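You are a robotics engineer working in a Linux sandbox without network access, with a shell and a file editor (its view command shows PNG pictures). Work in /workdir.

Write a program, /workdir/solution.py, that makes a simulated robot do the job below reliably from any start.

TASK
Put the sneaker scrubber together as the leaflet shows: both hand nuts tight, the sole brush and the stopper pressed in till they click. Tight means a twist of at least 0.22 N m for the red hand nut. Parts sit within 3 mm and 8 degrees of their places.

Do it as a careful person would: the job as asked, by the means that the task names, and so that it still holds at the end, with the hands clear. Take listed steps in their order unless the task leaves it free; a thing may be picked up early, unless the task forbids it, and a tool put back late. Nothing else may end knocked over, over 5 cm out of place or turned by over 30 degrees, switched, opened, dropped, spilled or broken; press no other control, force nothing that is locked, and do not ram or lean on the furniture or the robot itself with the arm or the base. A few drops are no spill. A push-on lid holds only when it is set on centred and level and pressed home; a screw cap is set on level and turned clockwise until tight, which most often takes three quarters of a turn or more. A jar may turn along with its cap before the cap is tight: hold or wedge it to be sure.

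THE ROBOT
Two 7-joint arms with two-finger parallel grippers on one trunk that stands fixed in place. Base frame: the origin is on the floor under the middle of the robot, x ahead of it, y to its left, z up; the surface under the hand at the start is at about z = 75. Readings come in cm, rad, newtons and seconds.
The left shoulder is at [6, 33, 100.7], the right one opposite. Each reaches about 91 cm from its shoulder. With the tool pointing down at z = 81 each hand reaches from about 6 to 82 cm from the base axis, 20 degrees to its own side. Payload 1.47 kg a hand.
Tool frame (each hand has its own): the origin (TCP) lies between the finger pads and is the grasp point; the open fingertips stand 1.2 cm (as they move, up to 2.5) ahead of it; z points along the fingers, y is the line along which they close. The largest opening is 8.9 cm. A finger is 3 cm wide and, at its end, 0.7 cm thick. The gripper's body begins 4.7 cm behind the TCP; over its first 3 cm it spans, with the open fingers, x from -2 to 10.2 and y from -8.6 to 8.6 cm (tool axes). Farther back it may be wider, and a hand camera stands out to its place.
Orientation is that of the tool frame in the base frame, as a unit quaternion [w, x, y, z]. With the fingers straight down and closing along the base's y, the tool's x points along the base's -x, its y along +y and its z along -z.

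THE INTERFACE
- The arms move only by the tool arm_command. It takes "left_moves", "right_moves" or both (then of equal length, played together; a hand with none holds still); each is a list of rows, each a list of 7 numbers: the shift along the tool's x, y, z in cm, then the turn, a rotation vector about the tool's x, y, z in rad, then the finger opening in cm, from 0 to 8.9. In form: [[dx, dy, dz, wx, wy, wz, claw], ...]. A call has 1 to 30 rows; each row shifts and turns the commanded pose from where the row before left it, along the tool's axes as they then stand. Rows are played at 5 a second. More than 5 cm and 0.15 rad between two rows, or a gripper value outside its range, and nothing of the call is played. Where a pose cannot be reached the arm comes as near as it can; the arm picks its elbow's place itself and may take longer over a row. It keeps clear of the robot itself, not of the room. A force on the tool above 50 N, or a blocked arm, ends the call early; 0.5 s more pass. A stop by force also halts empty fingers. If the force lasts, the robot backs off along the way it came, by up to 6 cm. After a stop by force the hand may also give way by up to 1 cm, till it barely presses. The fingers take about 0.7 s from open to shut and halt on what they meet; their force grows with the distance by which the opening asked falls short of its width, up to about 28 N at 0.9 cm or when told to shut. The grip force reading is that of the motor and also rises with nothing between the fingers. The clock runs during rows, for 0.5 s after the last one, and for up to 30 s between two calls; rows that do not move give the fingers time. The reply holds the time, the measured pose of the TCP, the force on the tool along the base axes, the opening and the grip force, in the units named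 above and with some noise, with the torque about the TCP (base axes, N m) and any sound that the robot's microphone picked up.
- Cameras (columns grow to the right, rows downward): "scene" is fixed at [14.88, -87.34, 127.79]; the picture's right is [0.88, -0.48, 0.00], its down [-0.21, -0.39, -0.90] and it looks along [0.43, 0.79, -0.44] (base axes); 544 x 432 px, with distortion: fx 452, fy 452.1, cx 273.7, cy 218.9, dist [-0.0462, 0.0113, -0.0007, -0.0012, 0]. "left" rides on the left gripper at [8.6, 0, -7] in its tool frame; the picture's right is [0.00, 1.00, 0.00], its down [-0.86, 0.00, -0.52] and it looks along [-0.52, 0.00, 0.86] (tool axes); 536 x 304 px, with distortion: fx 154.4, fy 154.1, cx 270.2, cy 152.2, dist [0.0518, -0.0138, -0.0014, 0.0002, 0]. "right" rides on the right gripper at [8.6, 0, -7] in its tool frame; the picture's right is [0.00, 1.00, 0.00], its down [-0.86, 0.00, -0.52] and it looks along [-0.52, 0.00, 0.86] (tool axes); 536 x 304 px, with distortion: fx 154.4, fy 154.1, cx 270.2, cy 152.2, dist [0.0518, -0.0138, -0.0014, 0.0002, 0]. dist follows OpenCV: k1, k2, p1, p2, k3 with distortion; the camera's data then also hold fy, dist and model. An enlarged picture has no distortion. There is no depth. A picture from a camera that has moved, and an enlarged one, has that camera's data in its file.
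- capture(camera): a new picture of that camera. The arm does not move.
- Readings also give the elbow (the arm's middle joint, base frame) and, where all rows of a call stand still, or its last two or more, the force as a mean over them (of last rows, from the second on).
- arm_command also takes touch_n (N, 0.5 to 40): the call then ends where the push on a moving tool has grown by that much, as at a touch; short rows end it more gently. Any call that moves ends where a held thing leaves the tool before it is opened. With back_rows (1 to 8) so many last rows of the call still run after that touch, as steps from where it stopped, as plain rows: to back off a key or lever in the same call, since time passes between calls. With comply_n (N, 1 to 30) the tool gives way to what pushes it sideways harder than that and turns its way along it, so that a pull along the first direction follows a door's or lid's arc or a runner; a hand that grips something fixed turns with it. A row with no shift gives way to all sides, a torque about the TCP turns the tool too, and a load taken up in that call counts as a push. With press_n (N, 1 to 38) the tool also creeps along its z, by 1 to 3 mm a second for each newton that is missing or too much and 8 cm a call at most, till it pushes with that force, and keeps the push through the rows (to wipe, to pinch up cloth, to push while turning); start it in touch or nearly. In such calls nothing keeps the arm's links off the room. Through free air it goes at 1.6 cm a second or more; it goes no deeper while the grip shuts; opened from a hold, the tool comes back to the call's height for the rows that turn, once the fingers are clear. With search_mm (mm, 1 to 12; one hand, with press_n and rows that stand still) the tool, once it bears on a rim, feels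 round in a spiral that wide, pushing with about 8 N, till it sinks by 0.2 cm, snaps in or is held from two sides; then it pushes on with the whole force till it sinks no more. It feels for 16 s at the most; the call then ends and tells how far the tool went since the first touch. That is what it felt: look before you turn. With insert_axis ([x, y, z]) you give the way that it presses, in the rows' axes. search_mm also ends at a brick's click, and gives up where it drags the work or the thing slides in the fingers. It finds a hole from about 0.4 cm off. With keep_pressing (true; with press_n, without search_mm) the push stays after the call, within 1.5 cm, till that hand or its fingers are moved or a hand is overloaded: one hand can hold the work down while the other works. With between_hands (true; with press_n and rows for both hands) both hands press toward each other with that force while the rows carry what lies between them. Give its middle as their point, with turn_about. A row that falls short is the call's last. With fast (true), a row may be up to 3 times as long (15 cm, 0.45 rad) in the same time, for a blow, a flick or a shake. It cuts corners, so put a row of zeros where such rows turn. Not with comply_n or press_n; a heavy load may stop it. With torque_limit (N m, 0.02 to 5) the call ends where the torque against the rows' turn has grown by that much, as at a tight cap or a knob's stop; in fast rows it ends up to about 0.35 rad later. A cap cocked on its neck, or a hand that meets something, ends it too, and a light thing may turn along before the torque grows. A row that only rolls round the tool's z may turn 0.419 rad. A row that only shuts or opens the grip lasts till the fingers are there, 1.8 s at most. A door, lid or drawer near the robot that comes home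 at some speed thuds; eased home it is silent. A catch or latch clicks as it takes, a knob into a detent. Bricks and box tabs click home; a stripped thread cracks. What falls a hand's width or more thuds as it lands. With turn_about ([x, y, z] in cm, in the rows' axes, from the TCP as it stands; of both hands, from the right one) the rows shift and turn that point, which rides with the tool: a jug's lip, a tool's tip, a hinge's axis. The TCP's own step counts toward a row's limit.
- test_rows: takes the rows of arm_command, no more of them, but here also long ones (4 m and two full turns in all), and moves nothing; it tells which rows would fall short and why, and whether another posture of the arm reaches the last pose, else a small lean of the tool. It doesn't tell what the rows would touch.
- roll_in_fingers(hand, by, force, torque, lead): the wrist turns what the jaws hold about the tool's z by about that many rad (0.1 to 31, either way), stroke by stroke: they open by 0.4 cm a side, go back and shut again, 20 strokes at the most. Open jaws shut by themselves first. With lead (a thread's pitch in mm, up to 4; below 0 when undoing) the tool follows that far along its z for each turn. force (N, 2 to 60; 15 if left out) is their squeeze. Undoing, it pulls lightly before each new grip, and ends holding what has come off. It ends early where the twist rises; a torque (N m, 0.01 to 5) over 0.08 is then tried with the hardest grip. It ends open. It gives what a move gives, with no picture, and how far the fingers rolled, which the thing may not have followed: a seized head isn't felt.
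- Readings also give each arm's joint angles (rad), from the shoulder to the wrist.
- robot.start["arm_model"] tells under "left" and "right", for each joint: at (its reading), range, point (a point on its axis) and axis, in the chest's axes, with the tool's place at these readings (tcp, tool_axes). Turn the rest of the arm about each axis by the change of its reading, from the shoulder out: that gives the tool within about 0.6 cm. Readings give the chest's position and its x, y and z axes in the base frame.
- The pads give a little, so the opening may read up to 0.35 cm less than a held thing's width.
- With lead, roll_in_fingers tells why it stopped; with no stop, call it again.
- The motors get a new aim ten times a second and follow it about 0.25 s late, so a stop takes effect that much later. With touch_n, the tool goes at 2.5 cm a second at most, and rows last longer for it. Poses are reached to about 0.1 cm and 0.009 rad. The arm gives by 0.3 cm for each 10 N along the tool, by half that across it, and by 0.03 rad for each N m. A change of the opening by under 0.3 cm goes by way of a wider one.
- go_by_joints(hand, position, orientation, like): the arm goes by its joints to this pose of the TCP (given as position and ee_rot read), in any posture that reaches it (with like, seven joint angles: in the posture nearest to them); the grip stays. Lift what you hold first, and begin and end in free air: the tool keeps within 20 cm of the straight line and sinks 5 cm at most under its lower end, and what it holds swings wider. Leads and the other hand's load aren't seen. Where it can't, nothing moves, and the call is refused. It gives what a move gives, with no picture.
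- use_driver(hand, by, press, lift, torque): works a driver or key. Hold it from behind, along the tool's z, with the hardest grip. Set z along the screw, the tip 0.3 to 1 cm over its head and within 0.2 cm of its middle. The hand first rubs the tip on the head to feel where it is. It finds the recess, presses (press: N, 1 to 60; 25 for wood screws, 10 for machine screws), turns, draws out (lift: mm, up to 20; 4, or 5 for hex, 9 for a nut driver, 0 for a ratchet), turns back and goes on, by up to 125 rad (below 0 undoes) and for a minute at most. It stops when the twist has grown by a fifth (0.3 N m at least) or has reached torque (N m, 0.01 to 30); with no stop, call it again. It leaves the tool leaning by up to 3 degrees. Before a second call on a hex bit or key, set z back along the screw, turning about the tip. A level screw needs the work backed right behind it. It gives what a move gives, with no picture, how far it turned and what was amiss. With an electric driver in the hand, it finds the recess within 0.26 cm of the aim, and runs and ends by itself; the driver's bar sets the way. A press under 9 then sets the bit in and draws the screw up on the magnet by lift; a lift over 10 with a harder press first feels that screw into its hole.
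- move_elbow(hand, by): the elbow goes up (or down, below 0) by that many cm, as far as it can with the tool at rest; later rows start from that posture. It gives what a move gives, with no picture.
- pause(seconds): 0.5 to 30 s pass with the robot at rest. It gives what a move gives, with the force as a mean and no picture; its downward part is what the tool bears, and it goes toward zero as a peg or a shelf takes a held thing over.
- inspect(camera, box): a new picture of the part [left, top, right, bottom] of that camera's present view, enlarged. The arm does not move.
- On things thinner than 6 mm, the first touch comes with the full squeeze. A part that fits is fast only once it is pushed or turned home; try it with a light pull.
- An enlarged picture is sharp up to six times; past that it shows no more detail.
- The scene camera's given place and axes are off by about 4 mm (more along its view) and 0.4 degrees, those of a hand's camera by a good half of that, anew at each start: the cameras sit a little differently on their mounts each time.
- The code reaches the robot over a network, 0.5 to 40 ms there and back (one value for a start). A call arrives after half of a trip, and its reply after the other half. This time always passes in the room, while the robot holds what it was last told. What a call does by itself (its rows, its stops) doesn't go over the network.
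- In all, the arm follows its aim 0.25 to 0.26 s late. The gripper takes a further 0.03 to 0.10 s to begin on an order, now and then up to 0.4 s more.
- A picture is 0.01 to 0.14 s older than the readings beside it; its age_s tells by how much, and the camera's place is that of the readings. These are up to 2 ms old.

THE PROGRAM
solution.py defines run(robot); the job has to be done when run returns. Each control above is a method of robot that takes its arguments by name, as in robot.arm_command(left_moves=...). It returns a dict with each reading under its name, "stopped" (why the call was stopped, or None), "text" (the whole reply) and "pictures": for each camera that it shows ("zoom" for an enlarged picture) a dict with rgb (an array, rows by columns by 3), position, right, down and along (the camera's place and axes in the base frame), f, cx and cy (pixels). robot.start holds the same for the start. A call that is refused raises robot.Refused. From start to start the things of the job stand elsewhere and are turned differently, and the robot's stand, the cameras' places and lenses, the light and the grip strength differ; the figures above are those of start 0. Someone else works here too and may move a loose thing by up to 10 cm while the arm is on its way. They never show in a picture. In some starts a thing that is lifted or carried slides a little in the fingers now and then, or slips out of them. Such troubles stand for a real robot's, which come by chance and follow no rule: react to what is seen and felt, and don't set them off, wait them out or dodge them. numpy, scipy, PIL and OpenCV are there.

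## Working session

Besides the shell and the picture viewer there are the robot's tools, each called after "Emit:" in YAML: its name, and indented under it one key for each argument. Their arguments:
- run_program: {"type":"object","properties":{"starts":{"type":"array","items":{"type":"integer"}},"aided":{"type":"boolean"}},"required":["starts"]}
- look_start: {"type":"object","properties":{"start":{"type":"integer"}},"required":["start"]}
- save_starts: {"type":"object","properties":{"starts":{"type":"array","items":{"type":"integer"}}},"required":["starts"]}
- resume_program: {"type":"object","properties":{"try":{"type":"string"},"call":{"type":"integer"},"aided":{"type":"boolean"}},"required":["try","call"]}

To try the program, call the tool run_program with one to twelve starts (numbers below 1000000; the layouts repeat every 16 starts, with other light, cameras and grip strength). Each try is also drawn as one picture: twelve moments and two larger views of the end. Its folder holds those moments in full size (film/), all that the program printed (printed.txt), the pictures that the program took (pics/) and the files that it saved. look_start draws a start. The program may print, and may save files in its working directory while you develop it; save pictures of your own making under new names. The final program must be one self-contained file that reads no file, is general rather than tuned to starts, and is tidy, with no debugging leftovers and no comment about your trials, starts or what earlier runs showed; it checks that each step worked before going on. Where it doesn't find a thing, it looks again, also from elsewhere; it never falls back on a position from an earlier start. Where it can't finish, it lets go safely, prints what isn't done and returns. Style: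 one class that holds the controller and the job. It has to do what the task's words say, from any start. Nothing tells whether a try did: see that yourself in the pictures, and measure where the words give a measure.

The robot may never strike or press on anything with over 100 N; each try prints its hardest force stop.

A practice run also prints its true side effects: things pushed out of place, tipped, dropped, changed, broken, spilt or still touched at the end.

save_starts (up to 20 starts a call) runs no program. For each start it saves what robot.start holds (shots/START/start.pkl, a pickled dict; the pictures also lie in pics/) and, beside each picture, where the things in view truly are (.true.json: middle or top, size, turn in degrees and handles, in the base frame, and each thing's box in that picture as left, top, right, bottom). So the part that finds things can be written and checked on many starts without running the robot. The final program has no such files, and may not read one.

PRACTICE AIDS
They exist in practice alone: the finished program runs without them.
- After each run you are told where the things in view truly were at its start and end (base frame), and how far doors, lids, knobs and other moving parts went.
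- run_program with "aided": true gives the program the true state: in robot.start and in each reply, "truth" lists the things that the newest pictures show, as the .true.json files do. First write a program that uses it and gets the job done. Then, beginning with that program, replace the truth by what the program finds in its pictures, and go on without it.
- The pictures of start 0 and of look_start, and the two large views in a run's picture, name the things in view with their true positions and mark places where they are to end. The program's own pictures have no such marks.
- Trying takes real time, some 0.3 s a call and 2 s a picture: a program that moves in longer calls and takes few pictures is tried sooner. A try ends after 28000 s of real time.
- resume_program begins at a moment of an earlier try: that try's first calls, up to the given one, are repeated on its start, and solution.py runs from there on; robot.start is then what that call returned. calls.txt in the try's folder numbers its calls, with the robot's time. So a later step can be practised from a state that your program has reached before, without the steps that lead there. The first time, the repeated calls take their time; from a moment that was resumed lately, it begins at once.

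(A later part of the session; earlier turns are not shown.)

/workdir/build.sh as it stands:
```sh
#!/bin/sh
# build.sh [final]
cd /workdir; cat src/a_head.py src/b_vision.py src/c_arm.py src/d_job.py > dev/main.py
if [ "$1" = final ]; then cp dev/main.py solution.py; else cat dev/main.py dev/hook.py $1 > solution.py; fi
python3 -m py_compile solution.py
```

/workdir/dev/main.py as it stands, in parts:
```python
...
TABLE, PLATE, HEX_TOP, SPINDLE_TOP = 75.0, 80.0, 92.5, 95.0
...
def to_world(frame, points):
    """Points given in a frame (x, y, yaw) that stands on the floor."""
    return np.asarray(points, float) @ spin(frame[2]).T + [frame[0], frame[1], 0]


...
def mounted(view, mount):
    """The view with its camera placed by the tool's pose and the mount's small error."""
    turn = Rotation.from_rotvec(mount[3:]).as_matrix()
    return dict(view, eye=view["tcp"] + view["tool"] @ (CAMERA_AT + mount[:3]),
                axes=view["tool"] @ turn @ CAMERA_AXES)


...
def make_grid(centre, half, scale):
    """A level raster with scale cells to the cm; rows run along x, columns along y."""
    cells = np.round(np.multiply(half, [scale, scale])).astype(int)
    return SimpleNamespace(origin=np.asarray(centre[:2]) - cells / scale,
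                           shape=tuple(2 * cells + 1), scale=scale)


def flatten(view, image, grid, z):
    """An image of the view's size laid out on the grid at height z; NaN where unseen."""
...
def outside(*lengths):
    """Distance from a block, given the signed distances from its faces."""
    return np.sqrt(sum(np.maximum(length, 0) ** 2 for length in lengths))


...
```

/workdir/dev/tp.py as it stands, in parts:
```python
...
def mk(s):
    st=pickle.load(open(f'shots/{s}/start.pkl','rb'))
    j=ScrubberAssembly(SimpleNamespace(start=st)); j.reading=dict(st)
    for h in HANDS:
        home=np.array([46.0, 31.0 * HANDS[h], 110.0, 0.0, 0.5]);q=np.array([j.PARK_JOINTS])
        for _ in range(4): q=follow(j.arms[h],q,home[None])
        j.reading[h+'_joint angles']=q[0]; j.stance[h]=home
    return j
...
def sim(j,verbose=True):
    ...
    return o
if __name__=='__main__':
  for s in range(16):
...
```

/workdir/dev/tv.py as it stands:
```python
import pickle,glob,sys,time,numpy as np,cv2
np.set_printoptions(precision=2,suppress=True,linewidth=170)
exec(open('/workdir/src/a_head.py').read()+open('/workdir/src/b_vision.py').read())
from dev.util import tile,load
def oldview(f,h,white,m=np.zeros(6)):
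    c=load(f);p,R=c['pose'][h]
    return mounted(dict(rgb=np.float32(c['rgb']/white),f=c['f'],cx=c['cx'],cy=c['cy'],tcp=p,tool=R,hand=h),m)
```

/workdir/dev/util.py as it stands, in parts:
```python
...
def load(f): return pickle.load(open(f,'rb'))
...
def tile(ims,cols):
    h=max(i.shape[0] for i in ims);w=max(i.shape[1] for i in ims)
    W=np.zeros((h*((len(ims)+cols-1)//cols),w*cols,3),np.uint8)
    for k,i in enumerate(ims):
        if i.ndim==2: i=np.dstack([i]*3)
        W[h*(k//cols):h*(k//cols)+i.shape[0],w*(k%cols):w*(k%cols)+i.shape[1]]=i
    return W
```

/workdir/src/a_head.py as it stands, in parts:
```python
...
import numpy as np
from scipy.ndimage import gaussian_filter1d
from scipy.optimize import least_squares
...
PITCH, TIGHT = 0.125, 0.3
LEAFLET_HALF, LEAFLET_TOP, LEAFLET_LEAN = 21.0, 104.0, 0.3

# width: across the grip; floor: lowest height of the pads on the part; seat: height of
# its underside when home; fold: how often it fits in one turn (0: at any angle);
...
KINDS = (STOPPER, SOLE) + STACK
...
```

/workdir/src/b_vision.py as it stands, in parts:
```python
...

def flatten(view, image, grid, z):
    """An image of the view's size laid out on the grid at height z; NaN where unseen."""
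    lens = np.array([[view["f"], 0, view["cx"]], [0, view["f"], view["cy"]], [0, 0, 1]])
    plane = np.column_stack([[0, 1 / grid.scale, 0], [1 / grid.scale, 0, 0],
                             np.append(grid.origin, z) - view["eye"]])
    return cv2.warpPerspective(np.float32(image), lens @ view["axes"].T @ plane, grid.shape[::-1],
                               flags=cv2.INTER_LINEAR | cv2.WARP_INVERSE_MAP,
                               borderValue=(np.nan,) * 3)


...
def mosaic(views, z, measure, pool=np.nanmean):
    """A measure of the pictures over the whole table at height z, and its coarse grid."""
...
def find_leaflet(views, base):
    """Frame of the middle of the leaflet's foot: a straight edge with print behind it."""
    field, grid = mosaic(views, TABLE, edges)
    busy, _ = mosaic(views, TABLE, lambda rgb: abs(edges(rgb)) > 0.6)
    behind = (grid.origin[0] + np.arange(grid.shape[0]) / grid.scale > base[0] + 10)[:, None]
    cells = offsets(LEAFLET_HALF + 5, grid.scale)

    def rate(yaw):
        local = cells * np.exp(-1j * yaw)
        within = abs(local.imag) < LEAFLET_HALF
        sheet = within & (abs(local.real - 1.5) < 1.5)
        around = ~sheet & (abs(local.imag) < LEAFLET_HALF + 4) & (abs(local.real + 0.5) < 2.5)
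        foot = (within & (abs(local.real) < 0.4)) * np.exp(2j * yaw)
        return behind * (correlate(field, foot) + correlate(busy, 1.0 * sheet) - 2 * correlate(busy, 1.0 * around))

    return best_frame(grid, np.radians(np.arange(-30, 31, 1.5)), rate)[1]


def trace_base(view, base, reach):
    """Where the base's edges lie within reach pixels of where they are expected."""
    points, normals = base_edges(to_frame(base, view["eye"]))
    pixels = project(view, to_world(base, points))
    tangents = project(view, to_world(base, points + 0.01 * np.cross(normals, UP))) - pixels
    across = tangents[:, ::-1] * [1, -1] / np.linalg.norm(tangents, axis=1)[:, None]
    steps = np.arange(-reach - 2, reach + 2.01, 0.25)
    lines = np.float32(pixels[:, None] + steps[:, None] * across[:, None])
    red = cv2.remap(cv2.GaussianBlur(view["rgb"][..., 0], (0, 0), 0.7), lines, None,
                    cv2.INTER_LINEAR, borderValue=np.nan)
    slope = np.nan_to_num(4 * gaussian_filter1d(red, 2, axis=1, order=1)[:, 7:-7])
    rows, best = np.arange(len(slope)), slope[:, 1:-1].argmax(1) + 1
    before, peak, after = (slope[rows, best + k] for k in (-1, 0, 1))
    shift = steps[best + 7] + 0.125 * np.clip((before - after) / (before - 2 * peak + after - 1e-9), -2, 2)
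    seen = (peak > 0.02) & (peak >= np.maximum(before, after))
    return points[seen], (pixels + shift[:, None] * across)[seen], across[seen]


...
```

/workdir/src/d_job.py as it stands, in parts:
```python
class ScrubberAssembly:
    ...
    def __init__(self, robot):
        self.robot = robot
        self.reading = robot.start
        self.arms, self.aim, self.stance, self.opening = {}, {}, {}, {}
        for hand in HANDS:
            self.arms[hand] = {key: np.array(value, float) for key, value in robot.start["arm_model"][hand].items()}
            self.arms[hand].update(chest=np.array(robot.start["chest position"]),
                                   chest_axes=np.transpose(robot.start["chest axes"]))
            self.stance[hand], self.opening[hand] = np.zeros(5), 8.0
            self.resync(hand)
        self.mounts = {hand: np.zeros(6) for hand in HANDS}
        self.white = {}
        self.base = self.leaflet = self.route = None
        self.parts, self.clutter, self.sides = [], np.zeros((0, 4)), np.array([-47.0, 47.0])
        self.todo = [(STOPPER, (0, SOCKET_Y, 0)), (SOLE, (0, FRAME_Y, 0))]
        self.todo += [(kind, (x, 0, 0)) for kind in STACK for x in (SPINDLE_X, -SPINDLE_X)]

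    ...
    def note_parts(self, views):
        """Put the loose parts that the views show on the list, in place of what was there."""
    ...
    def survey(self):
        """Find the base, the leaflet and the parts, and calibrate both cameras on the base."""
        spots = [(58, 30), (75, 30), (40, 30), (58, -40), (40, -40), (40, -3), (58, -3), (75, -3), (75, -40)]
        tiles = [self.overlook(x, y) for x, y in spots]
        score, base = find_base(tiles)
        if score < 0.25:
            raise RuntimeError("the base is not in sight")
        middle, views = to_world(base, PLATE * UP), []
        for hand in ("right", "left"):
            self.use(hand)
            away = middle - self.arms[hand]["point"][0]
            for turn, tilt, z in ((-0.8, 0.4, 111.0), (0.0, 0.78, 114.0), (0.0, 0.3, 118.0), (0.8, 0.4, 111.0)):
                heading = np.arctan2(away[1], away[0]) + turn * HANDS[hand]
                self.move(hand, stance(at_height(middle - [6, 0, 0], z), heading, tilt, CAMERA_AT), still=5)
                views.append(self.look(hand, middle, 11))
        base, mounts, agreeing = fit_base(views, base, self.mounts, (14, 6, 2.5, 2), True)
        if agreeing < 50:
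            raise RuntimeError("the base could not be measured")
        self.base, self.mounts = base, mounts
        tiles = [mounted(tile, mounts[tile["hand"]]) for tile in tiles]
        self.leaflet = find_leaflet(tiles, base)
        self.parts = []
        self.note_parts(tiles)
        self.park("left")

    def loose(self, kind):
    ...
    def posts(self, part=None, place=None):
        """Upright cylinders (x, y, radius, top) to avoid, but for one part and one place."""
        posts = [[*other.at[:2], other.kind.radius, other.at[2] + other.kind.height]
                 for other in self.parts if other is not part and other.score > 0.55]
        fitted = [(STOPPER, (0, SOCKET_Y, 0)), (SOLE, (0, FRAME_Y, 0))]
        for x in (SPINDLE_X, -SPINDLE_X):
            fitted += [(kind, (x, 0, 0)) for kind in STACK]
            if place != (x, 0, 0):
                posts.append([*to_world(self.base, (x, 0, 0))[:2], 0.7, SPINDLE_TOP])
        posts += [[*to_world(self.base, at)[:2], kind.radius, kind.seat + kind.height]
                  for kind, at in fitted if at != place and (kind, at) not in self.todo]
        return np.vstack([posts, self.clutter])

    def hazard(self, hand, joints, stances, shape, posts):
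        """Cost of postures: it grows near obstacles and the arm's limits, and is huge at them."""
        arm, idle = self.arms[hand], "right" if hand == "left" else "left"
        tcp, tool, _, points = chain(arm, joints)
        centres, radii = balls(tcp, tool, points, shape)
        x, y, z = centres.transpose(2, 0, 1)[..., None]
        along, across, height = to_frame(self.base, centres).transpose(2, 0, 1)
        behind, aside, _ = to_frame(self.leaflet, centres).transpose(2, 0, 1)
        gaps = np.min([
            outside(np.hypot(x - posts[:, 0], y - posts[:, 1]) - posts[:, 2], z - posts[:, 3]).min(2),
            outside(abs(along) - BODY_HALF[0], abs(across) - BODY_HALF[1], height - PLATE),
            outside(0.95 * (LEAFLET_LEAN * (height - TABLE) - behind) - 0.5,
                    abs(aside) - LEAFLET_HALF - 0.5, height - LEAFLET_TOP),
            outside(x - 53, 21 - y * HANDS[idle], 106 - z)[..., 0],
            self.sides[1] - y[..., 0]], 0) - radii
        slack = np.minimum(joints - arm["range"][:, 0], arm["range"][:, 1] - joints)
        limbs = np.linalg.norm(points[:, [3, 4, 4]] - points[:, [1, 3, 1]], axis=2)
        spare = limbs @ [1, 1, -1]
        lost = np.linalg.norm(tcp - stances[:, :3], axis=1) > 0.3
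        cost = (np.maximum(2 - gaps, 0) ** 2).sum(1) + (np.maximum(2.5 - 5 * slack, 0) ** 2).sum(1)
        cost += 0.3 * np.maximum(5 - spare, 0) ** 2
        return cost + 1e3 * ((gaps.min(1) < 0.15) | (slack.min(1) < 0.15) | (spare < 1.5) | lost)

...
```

```bash
cd /workdir && for s in 20 23 28 30; do ls runs/014_start$s/v0*.pkl | sed 's/.*v0//;s/.pkl//' | awk '$1>185 && $1<312' | tr '\n' ' '; echo; done; python3 -m dev.show 014_start20 4 0.75 200 217 249 254 014_start23:250 014_start25:215 014_start28:193 014_start28:197; grep -A12 '#197 !!!' runs/014_start20/log.txt | cut -c1-150 | head -8; grep 'spot \(black\|yellow\)' runs/014_start23/log.txt | cut -c1-110 | sed -n '5,9p;15,19p';  grep 'spot steel' runs/014_start30/log.txt | cut -c1-110 | head -5
```

```text
188 191 194 202 204 208 211 219 221 225 228 233 240 243 246 249 255 257 261 264 270 272 276 279 
188 191 196 203 206 209 212 220 222 226 229 234 241 244 247 250 255 257 261 264 269 276 279 282 285 290 297 300 303 306 311 
187 190 193 198 200 204 207 213 215 219 222 
186 189 192 195 200 207 210 213 216 221 228 231 234 237 242 249 252 255 258 263 270 273 276 279 284 291 294 297 300 308 310 
  310.7 #197 !!! SETBACK in install stopped in row 9 (left hand): the held thing left the tool; the commanded pose is now the measured one
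          fit_base [-0.14 -0.06  0.01] 84.0
  320.6 #205 base [54.97  1.16  4.57] leaflet [73.   -6.5   0.05] {'left': array([ 0.45, -0.13,  0.18, -0.  , -0.  , -0.  ]), 'right': array([-0.31,  
  320.6 #205 [('yellow brush', 78.0, 21.1, 0.68), ('hand nut', 42.8, 12.0, 0.93), ('hand nut', 70.3, -34.5, 0.88), ('white brush', 50.0, -23.2, 0.73),
  320.6 #206 route yellow brush left cost 1.5 tilt/pick/put [ 45. -60. -73.]
  323.6 #208   spot yellow brush [77.97 21.11 75.  ] [-0.06  0.03  0.  ] yaw -24.3 score 0.63
  323.6 #209 route yellow brush left cost 0.1 tilt/pick/put [  45.  -50. -124.]
  326.6 #211   spot yellow brush [77.92 21.14 75.  ] [ 0.07 -0.06  0.  ] yaw -25.0 score 0.58
  241.9 #150   spot black brush [48.22 15.64 75.  ] [-0.07 -0.01  0.  ] yaw 28.5 score 0.55
  244.7 #153   spot black brush [48.15 15.63 75.  ] [-0.1   0.01  0.  ] yaw 27.5 score 0.53
  262.5 #167   spot black brush [48.36 15.28 75.  ] [ 0.   -0.11  0.  ] yaw 25.4 score 0.55
  265.4 #170   spot black brush [48.36 15.17 75.  ] [-0.08  0.02  0.  ] yaw 22.0 score 0.52
  275.1 #175   spot black brush [48.26  0.05 95.96] [0. 0. 0.] yaw 28.6 score 0.50
  329.0 #209   spot yellow brush [39.98 27.41 75.  ] [ 0.1  -0.01  0.  ] yaw 23.0 score 0.63
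  331.9 #212   spot yellow brush [40.08 27.4  75.  ] [-0.08 -0.05  0.  ] yaw 23.8 score 0.62
  351.3 #226   spot yellow brush [40.3  27.37 75.  ] [-0.01 -0.04  0.  ] yaw 28.5 score 0.63
  354.2 #229   spot yellow brush [40.29 27.34 75.  ] [-0.05 -0.01  0.  ] yaw 28.6 score 0.60
  364.8 #234   spot yellow brush [48.29  0.03 95.98] [ 0.01 -0.01  0.  ] yaw -26.8 score 0.51
  450.6 #297   spot steel ring [ 71.47 -30.34  75.  ] [-0.07 -0.07  0.  ] yaw -13.7 score 0.52
  453.4 #300   spot steel ring [ 71.39 -30.41  75.  ] [-0.07  0.01  0.  ] yaw -14.7 score 0.54
  471.4 #314   spot steel ring [ 70.93 -29.72  75.  ] [-0.01 -0.03  0.  ] yaw -10.1 score 0.54
  474.2 #317   spot steel ring [ 70.92 -29.75  75.  ] [-0.09 -0.02  0.  ] yaw -10.0 score 0.55
  483.8 #322   spot steel ring [ 66.61 -16.67  95.92] [-0. -0.  0.] yaw 29.7 score 0.38Traceback (most recent call last):
  File "<frozen runpy>", line 203, in _run_module_as_main
  File "<frozen runpy>", line 88, in _run_code
  File "/workdir/dev/show.py", line 8, in <module>
    v=load(f'{dd}/v{int(n):04d}.pkl');im=np.uint8(255*(v['rgb'][...,::-1]/255.)**.7);sc=float(sys.argv[3])
  File "/workdir/dev/util.py", line 5, in load
    def load(f): return pickle.load(open(f,'rb'))
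                                    ~~~~^^^^^^^^
FileNotFoundError: [Errno 2] No such file or directory: 'runs/014_start20/v0200.pkl'
```

```bash
cd /workdir && python3 -m dev.show 014_start20 3 0.75 246 255 014_start23:250 014_start25:215 014_start28:193 014_start28:200
```

```text
(no output)
```

View /workdir/m1.png

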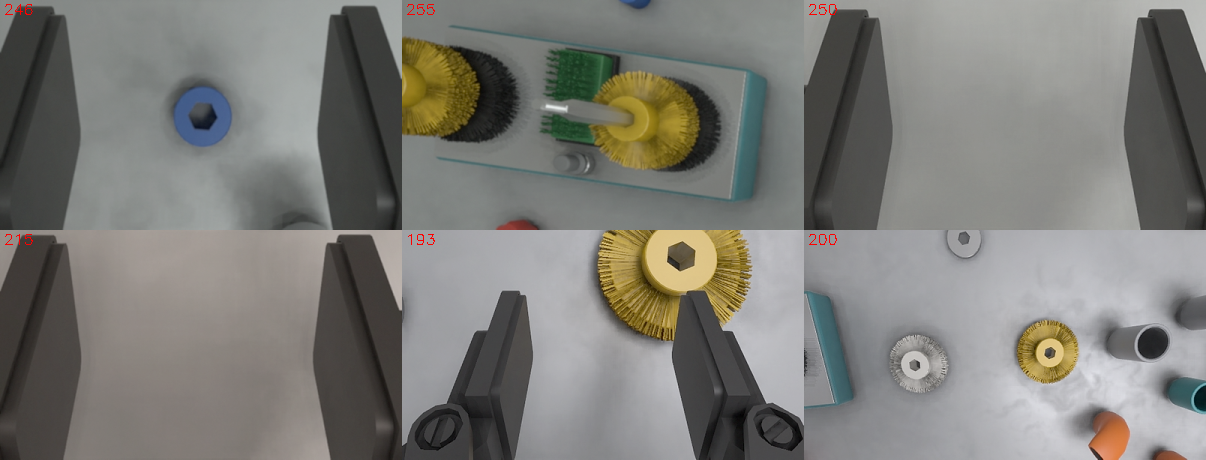

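```bash
cd /workdir && cat >> dev/tv.py <<'EOF'
def view(f,mounts=None):
    v=load(f);v['rgb']=np.float32(v['rgb']/v['white'])
    return mounted(v,mounts[v['hand']]) if mounts else v
def state(d,k=0): return load(sorted(glob.glob(d+'/state*.pkl'))[k])
def tiles(d):
    st=state(d);return [view(f,st['mounts']) for f in sorted(glob.glob(d+'/v*.pkl'))[:9]],st
EOF
cat > t.py <<'EOF'
from dev.tv import *
ims=[]
for s in (16,17,20,23,25,28):
    V,st=tiles(f'runs/014_start{s}')
    for i in (4,3,8):
        v=V[i];g=make_grid((55,-52),(30,20),5);im=np.uint8(np.clip(np.nan_to_num(flatten(v,v['rgb'],g,75))*130,0,255))[::-1,::-1,::-1].copy()
        for y in (-40,-50,-60): cv2.line(im,((-32-y)*5,0),((-32-y)*5,300),(0,255,255))
        ims.append(im)
cv2.imwrite('m1.png',tile(ims,9))
EOF
python3 t.py
```

```text
(no output)
```

View /workdir/m1.png

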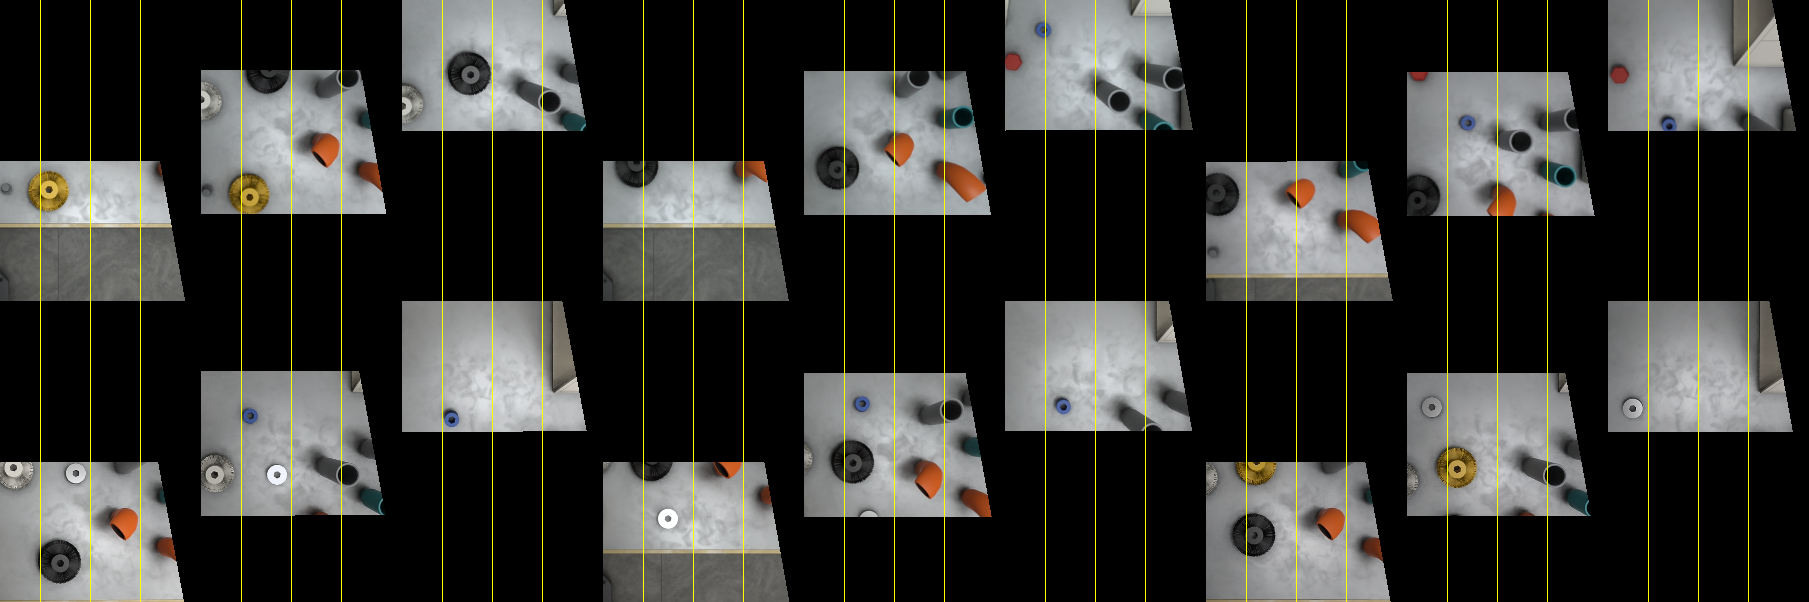

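```bash
cd /workdir && python3 - <<'EOF'
s=open('src/b_vision.py').read()
s=s.replace('''def trace_base''','''def find_clutter(views, right, left):
    """Level distance to whatever else stands beside the kit, as a map with its grid."""
    def foreign(rgb):
        _, saturation, value = cv2.split(cv2.cvtColor(np.nan_to_num(rgb, nan=1.0), cv2.COLOR_RGB2HSV))
        table = cv2.morphologyEx(value, cv2.MORPH_CLOSE, np.ones((101, 101)))
        return (value < 0.7 * np.minimum(table, 1.1)) | (saturation > 0.3)

    taken = False
    for z in (TABLE, TABLE + 7):
        share, grid = mosaic(views, z, foreign, np.nanmin)
        taken = taken | cv2.morphologyEx(np.uint8(share > 0.5), cv2.MORPH_OPEN, np.ones((3, 3))).astype(bool)
    y = grid.origin[1] + np.arange(grid.shape[1]) / grid.scale
    taken[taken.mean(1) > 0.4] = False  # the floor in front of the table
    taken[:, (y > right) & (y < left)] = False
    return cv2.distanceTransform(np.uint8(~taken), cv2.DIST_L2, 5) / grid.scale, grid


def trace_base''',1)
open('src/b_vision.py','w').write(s)
EOF
cat > t.py <<'EOF'
from dev.tv import *
ims=[]
for s in (16,17,20,23,25,27,28,30):
    V,st=tiles(f'runs/014_start{s}')
    ys=[p['at'][1] for p in st['parts'] if p['score']>.58]
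    D,g=find_clutter(V,min(ys)-4.5,max(ys)+4.5)
    im=np.dstack([mosaic(V,75,lambda r:r[...,c],np.nanmax)[0] for c in (2,1,0)])
    im=np.uint8(np.clip(im*130,0,255));im[D==0]=im[D==0]//2+np.uint8([127,0,127])
    im=cv2.resize(im,None,fx=2,fy=2)
    P=lambda p:(int((p[1]-g.origin[1])*4),int((p[0]-g.origin[0])*4))
    cv2.line(im,P(to_world(st['leaflet'],[0,21,0])),P(to_world(st['leaflet'],[0,-21,0])),(0,0,255))
    for p in st['parts']: cv2.circle(im,P(p['at']),5,(0,255,0) if p['score']>.58 else (0,0,255))
    ims.append(im[::-1,::-1])
    print(s,[(p['kind'],*p['at'][:2].round().tolist(),round(float(p['score']),2)) for p in sorted(st['parts'],key=lambda p:-p['score'])[13:]])
cv2.imwrite('m1.png',tile(ims,3))
EOF
python3 t.py
```

```text
16 [('yellow brush', 48.0, 35.0, 0.68), ('steel ring', 72.0, 29.0, 0.68)]
17 [('black brush', 52.0, -39.0, 0.66), ('yellow brush', 59.0, 41.0, 0.65)]
20 [('black brush', 46.0, -34.0, 0.66), ('black brush', 53.0, 34.0, 0.62)]
23 [('steel ring', 50.0, -47.0, 0.67), ('yellow brush', 40.0, 27.0, 0.64)]
25 [('black brush', 53.0, -42.0, 0.67), ('steel ring', 71.0, 28.0, 0.66)]
27 [('black brush', 76.0, -34.0, 0.67), ('steel ring', 55.0, -3.0, 0.67)]
28 [('steel ring', 64.0, -37.0, 0.65), ('black brush', 38.0, -41.0, 0.6)]
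30 [('yellow brush', 57.0, 33.0, 0.65), ('steel ring', 71.0, -30.0, 0.62)]
```

View /workdir/m1.png

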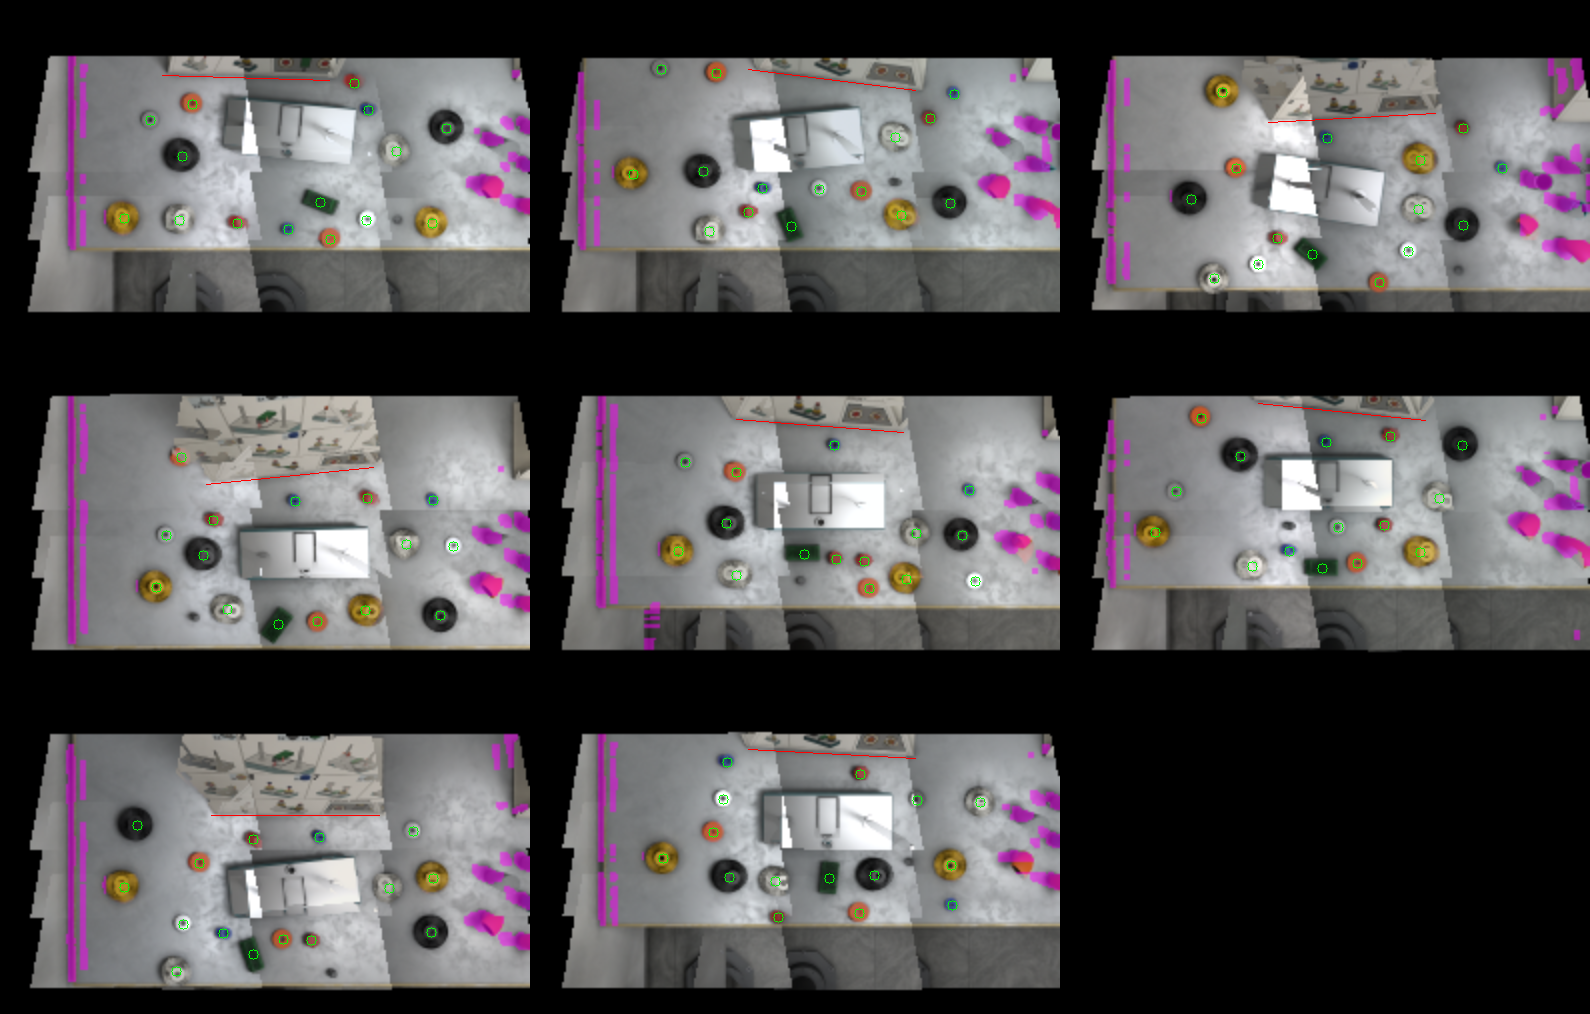

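```bash
cd /workdir && python3 - <<'EOF'
s=open('src/b_vision.py').read()
a=s.index('def find_clutter');b=s.index('def trace_base')
s=s[:a]+'''def find_wall(views, parts):
    """The y of the table's left edge, along which a wall may stand."""
    field, grid = mosaic(views, TABLE, edges)
    _, y = grid_lines(grid)
    straight = -field.real.mean(0) * (y > max(part.at[1] for part in parts))
    return y[straight > 0.6 * straight.max()][0] if straight.max() > 0.12 else y[-1]


def find_clutter(views, parts):
    """Level distance to whatever else stands beside the kit, as a map with its grid."""
    def foreign(rgb):
        _, saturation, value = cv2.split(cv2.cvtColor(np.nan_to_num(rgb, nan=1.0), cv2.COLOR_RGB2HSV))
        table = cv2.morphologyEx(value, cv2.MORPH_CLOSE, np.ones((101, 101)))
        return (value < 0.7 * np.minimum(table, 1.1)) | (saturation > 0.3)

    taken = 0
    for z in (TABLE, TABLE + 6):
        share, grid = mosaic(views, z, foreign, np.nanmin)
        taken = taken | np.uint8(share > 0.5)
    x, y = grid_lines(grid)
    sideways = [part.at[1] for part in parts]
    taken[taken.mean(1) > 0.4] = 0  # the floor in front of the table
    taken[:, (taken.mean(0) > 0.4) | ((y > min(sideways)) & (y < max(sideways)))] = 0
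    for part in parts:
        taken[np.hypot(x[:, None] - part.at[0], y - part.at[1]) < part.kind.radius + 2.5] = 0
    taken = cv2.morphologyEx(taken, cv2.MORPH_OPEN, cv2.getStructuringElement(cv2.MORPH_ELLIPSE, (5, 5)))
    return cv2.distanceTransform(1 - taken, cv2.DIST_L2, 5) / grid.scale, grid


'''+s[b:]
s=s.replace('''def flatten(''','''def grid_lines(grid):
    """The x of a grid's rows and the y of its columns."""
    return [start + np.arange(count) / grid.scale for start, count in zip(grid.origin, grid.shape)]


def flatten(''',1)
s=s.replace("(grid.origin[0] + np.arange(grid.shape[0]) / grid.scale > base[0] + 10)[:, None]","grid_lines(grid)[0][:, None] > base[0] + 10")
open('src/b_vision.py','w').write(s)
s=open('src/d_job.py').read()
s=s.replace('''        self.base = self.leaflet = self.route = None
        self.parts, self.clutter, self.sides = [], np.zeros((0, 4)), np.array([-47.0, 47.0])
''','''        self.base = self.leaflet = self.wall = self.clutter = self.route = None
        self.parts = []
''')
s=s.replace('''        self.note_parts(tiles)
        self.park''','''        self.note_parts(tiles)
        self.wall, self.clutter = find_wall(tiles, self.parts), find_clutter(tiles, self.parts)
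        self.park''')
s=s.replace("return np.vstack([posts, self.clutter])","return np.array(posts)")
s=s.replace('''        gaps = np.min([''','''        distances, grid = self.clutter
        cells = ((centres[..., :2] - grid.origin) * grid.scale).transpose(2, 0, 1)
        gaps = np.min([
            outside(map_coordinates(distances, cells, order=1, mode="nearest"), height - CLUTTER_TOP),''')
s=s.replace("self.sides[1] - y[..., 0]]","self.wall - 0.5 - y[..., 0]]")
open('src/d_job.py','w').write(s)
s=open('src/a_head.py').read()
s=s.replace("import gaussian_filter1d","import gaussian_filter1d, map_coordinates").replace("LEAFLET_LEAN = 21.0, 104.0, 0.3\n","LEAFLET_LEAN = 21.0, 104.0, 0.3\nCLUTTER_TOP = TABLE + 12\n")
open('src/a_head.py','w').write(s)
s=open('dev/tp.py').read()
s=s[:s.index("if __name__")]+'''
import glob,os
def fromrun(d):
    s=int(d.split('start')[1]);j=mk(s%16)
    st=pickle.load(open(sorted(glob.glob(d+'/state*.pkl'))[0],'rb'));j.base=st['base'];j.mounts=st['mounts']
    V=[]
    for f in sorted(glob.glob(d+'/v*.pkl'))[:9]:
        v=pickle.load(open(f,'rb'));v['rgb']=np.float32(v['rgb']/v['white']);V.append(mounted(v,j.mounts[v['hand']]))
    c=d+'/cache.pkl'
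    if not os.path.exists(c):
        j.leaflet=find_leaflet(V,j.base);j.note_parts(V)
        pickle.dump((j.leaflet,[dict(vars(p),kind=KINDS.index(p.kind)) for p in j.parts],find_wall(V,j.parts),find_clutter(V,j.parts)),open(c,'wb'))
    j.leaflet,P,j.wall,j.clutter=pickle.load(open(c,'rb'));j.parts=[SimpleNamespace(**dict(p,kind=KINDS[p['kind']])) for p in P]
    return j
if __name__=='__main__':
  for d in sys.argv[1:]:
    j=fromrun(d);t=time.time();print(d[-8:],len(j.parts),j.wall,'; '.join(sim(j)),round(time.time()-t))
'''
open('dev/tp.py','w').write(s)
EOF
./build.sh; python3 -m dev.tp runs/014*
```

```text
_start16 16 48.0 hand r 2 [30 20 20]; scr r [ 25  75 -45]; scr r [ 35  75 -15] 5
_start17 16 53.0 scr r [ 25  75 -45]; scr l [ 15  45 -75] 5
_start20 16 53.0 blue l 9 [22 20 74]; scr r [   0  120 -120]; scr l [   0    0 -180] 5
_start23 16 48.0 scr r [   0  120 -120]; scr r [   0  135 -105] 5
_start25 16 49.0 blue r 12 [ 45  70 105]; scr r [   0  120 -120]; scr l [   0   45 -195] 5
_start27 16 53.0 blue NONE [76.44 -0.13]; hand r 5 [30 20 20]; scr r [   0  120 -120]; scr l [ 15  45 -75] 5
_start28 16 48.0 blue NONE [ 62.25 -13.43]; hand l 5 [ 15 -40 -40]; scr r [   0  135 -105]; scr r [   0  120 -120] 5
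_start30 16 48.0 hand NONE [ 77.87 -16.04]; scr r [   0  105 -135]; scr r [ 35  90 -30] 4
```

```bash
cd /workdir && cat build.sh && cat src/a_head.py && cat src/c_arm.py
```

```text
#!/bin/sh
# build.sh [final]
cd /workdir; cat src/a_head.py src/b_vision.py src/c_arm.py src/d_job.py > dev/main.py
if [ "$1" = final ]; then cp dev/main.py solution.py; else cat dev/main.py dev/hook.py $1 > solution.py; fi
python3 -m py_compile solution.py
"""Put the sneaker scrubber together in the leaflet's order.

Lengths are in cm, angles in rad, and places in the robot's base frame. A hand's
stance is (x, y, z, heading, tilt) of its TCP: the fingers lean out of the vertical
by the tilt, towards the heading, and always close along a level line. At a tilt of
45 degrees a part is pinched with the pads' lower corners, so that the hand's camera
looks straight down its bore and a spindle can pass in front of the gripper's body.
"""
from collections import namedtuple
from types import SimpleNamespace

import cv2
import numpy as np
from scipy.ndimage import gaussian_filter1d, map_coordinates
from scipy.optimize import least_squares
from scipy.spatial.transform import Rotation

HANDS = {"left": 1, "right": -1}
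UP = np.array([0.0, 0.0, 1.0])

# The scrubber's base in its own frame: x runs through both spindles.
TABLE, PLATE, HEX_TOP, SPINDLE_TOP = 75.0, 80.0, 92.5, 95.0
BODY_HALF, PLATE_HALF = (14.5, 6.5), (14.1, 6.1)
FRAME_Y, FRAME_HALF, FRAME_WALL, FRAME_TOP = 1.4, (2.05, 4.05), 0.3, 80.6
SOCKET_Y, SPINDLE_X, BORE = -4.7, 9.2, 0.67
PITCH, TIGHT = 0.125, 0.3
LEAFLET_HALF, LEAFLET_TOP, LEAFLET_LEAN = 21.0, 104.0, 0.3
CLUTTER_TOP = TABLE + 12

# width: across the grip; floor: lowest height of the pads on the part; seat: height of
# its underside when home; fold: how often it fits in one turn (0: at any angle);
# tilts: those of the hand, in degrees, that leave room for the spindle, best first.
Kind = namedtuple("Kind", "name paint radius height width floor seat fold tilts")
STOPPER = Kind("stopper", "grey", 1.05, 2.3, 1.5, 1.05, 80.2, 0, (45, 30, 15, 0))
SOLE = Kind("sole brush", "green", 4.3, 3.0, 4.0, 0.8, 80.0, 2, (15, 0, 30))
ORANGE = Kind("orange ring", "orange", 2.4, 1.0, 4.8, 0.12, 80.4, 6, (45,))
BLACK = Kind("black brush", "grey", 4.2, 3.2, 3.4, 2.15, 81.4, 6, (45,))
YELLOW = Kind("yellow brush", "yellow", 3.9, 3.2, 3.4, 2.15, 84.6, 6, (45,))
BLUE = Kind("blue spacer", "blue", 1.4, 1.8, 2.8, 0.25, 87.8, 6, (45, 33, 22))
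WHITE = Kind("white brush", "grey", 3.6, 3.2, 3.4, 2.15, 89.6, 6, (45, 30, 15))
STEEL = Kind("steel ring", "grey", 2.0, 0.8, 4.0, 0.12, 92.8, 6, (45, 30, 15))
NUT = Kind("hand nut", "red", 1.7, 2.4, 3.4, 0.5, 94.4, 0, (45, 30, 15, 0))
STACK = (ORANGE, BLACK, YELLOW, BLUE, WHITE, STEEL, NUT)
BRUSHES = (BLACK, YELLOW, WHITE)
KINDS = (STOPPER, SOLE) + STACK
HUES = {"red": (-2, 10), "orange": (19, 10), "yellow": (45, 13), "green": (132, 25),
        "teal": (186, 20), "blue": (224, 16)}

# The hand's camera in the tool frame; the columns are its right, down and along.
CAMERA_AT = np.array([8.55, 0.0, -7.0])
CAMERA_AXES = np.array([[0, 1, 0], [-0.8562, 0, -0.5166], [-0.5166, 0, 0.8562]]).T


# ---------------------------------------------------------------- geometry

def wrap(angle, period=2 * np.pi):
    return (angle + period / 2) % period - period / 2


def spin(angle):
    """Rotation matrix about the vertical."""
    return Rotation.from_rotvec(angle * UP).as_matrix()


def to_world(frame, points):
    """Points given in a frame (x, y, yaw) that stands on the floor."""
    return np.asarray(points, float) @ spin(frame[2]).T + [frame[0], frame[1], 0]


def to_frame(frame, points):
    return (np.asarray(points, float) - [frame[0], frame[1], 0]) @ spin(frame[2])


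def attitude(heading, tilt):
    """The tool's axes, as columns, for one heading and tilt or arrays of them."""
    heading, tilt = np.broadcast_arrays(heading, tilt)
    ch, sh, ct, st = np.cos(heading), np.sin(heading), np.cos(tilt), np.sin(tilt)
    x, z = np.stack([ct * ch, ct * sh, st], -1), np.stack([st * ch, st * sh, -ct], -1)
    return np.stack([x, np.cross(z, x), z], -1)


def rectangle(half, centre_y, count):
    """Points on a level rectangle's sides, and their outward normals."""
    normals = np.repeat([[1.0, 0, 0], [-1, 0, 0], [0, -1, 0], [0, 1, 0]], count, 0)
    along = np.tile(np.linspace(-0.85, 0.85, count), 4)[:, None]
    return (normals + along * np.cross(UP, normals)) * [*half, 0] + [0, centre_y, 0], normals


def base_edges(eye):
    """Edge points of the base as seen from eye, with normals from dark to bright."""
    plate, plate_out = rectangle(PLATE_HALF, 0, 24)
    outer, outer_out = rectangle(np.add(FRAME_HALF, FRAME_WALL), FRAME_Y, 10)
    inner, inner_out = rectangle(FRAME_HALF, FRAME_Y, 10)
    frame, normals = np.vstack([outer[:30], inner]), np.vstack([outer_out[:30], -inner_out])
    frame[:, 2] = np.where(((eye - frame) * normals).sum(1) > 0, PLATE, FRAME_TOP)
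    rim = np.array([spin(a)[:, 0] for a in np.arange(16) * np.pi / 8])
    socket = BORE * rim + [0, SOCKET_Y, FRAME_TOP]
    return np.vstack([plate + PLATE * UP, frame, socket]), np.vstack([-plate_out, normals, rim])


# ---------------------------------------------------------------- arms and hands

def fingertip(opening):
    """How far the fingertips stand ahead of the TCP."""
    return np.sqrt(5.5 ** 2 - (opening / 2 - 0.9) ** 2) - 3.004


def grip_offset(kind, tilt):
    """The middle of a held part's underside, in the tool frame."""
    inset = 1.5 * (1 - tilt / (np.pi / 4)) ** 1.5
    level = np.stack([inset, 0 * inset, 0 * inset - kind.floor], -1)
    return np.einsum("...i,...ij->...j", level, attitude(0, tilt)) + [-1.5, 0, fingertip(kind.width)]


def lowest_hold(kind):
    """How low a part's underside can be held before a spindle's tip nears the camera."""
    return max(kind.seat, SPINDLE_TOP - 12.2 - kind.floor) if kind in STACK else kind.seat


def stance(point, heading, tilt, offset):
    """The stance(s) that bring a point of the tool frame, offset, to a point of the room."""
    heading, tilt = np.broadcast_arrays(heading, tilt)
    tcp = point - np.einsum("...ij,...j->...i", attitude(heading, tilt), offset)
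    return np.concatenate([tcp, heading[..., None], tilt[..., None]], -1)


def at_height(point, z):
    return np.multiply(point, [1, 1, 0]) + np.multiply.outer(z, UP)


def hand_shape(opening):
    """Balls (x, y, z, radius) in the tool frame that cover the gripper and its camera."""
    tip, pad = fingertip(opening), opening / 2
    finger = [[x, pad + 0.55, tip - back, 0.75] for x in (-0.9, 0.9) for back in (0.6, 2.0, 3.4)]
    finger += [[0, pad + 1.6, tip - 5.2, 1.7], [0, 3.6 + 0.82 * pad, tip - 7.3, 1.7], [0, 4, -7, 2]]
    body = [[0.4, 0, -7, 2.8], [0, 0, -10, 4], [0, 0, -14, 4.3], [0, 0, -19, 4.7], [0, 0, -24, 5.2],
            [-4.3, 0, -10, 2.2], [9, 0, -8.3, 2.2], [6.2, 0, -10.5, 1.3]]
    return np.vstack([finger, np.multiply(finger, [1, -1, 1, 1]), body])


def chain(arm, joints):
    """TCP, tool axes, joint axes and joint points for rows of joint angles."""
    turn, shift, axes, points = np.tile(arm["chest_axes"], (len(joints), 1, 1)), arm["chest"], [], []
    for axis, point, angle in zip(arm["axis"], arm["point"], (joints - arm["at"]).T):
        axes.append(turn @ axis)
        points.append(turn @ point + shift)
        turn = turn @ Rotation.from_rotvec(np.outer(angle, axis)).as_matrix()
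        shift = points[-1] - turn @ point
    return turn @ arm["tcp"] + shift, turn @ arm["tool_axes"].T, np.stack(axes, 1), np.stack(points, 1)


def follow(arm, joints, stances):
    """The least change of the joints towards nearby stances, as the arm itself makes it."""
    wanted = attitude(stances[:, 3], stances[:, 4])
    for _ in range(3):
        tcp, tool, axes, points = chain(arm, joints)
        slope = np.concatenate([np.cross(axes, tcp[:, None] - points) / 100, axes], 2)
        error = np.hstack([(stances[:, :3] - tcp) / 100, np.cross(tool, wanted, axis=1).sum(2) / 2])
        step = slope @ np.linalg.solve(slope.transpose(0, 2, 1) @ slope + 1e-5 * np.eye(6), error[..., None])
        joints = joints + np.clip(step[..., 0], -0.4, 0.4)
    return joints


def balls(tcp, tool, points, shape):
    """Centres and radii of the balls that cover a hand and its forearm, the elbow last."""
    share = np.linspace(0, 1, 5)[:, None]
    forearm = points[:, None, 4] * (1 - share) + points[:, None, 3] * share
    hand = tcp[:, None] + shape[:, :3] @ tool.transpose(0, 2, 1)
    return np.concatenate([hand, forearm], 1), np.append(shape[:, 3], [7, 7, 8, 9, 10.5])


def outside(*lengths):
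    """Distance from a block, given the signed distances from its faces."""
    return np.sqrt(sum(np.maximum(length, 0) ** 2 for length in lengths))
```

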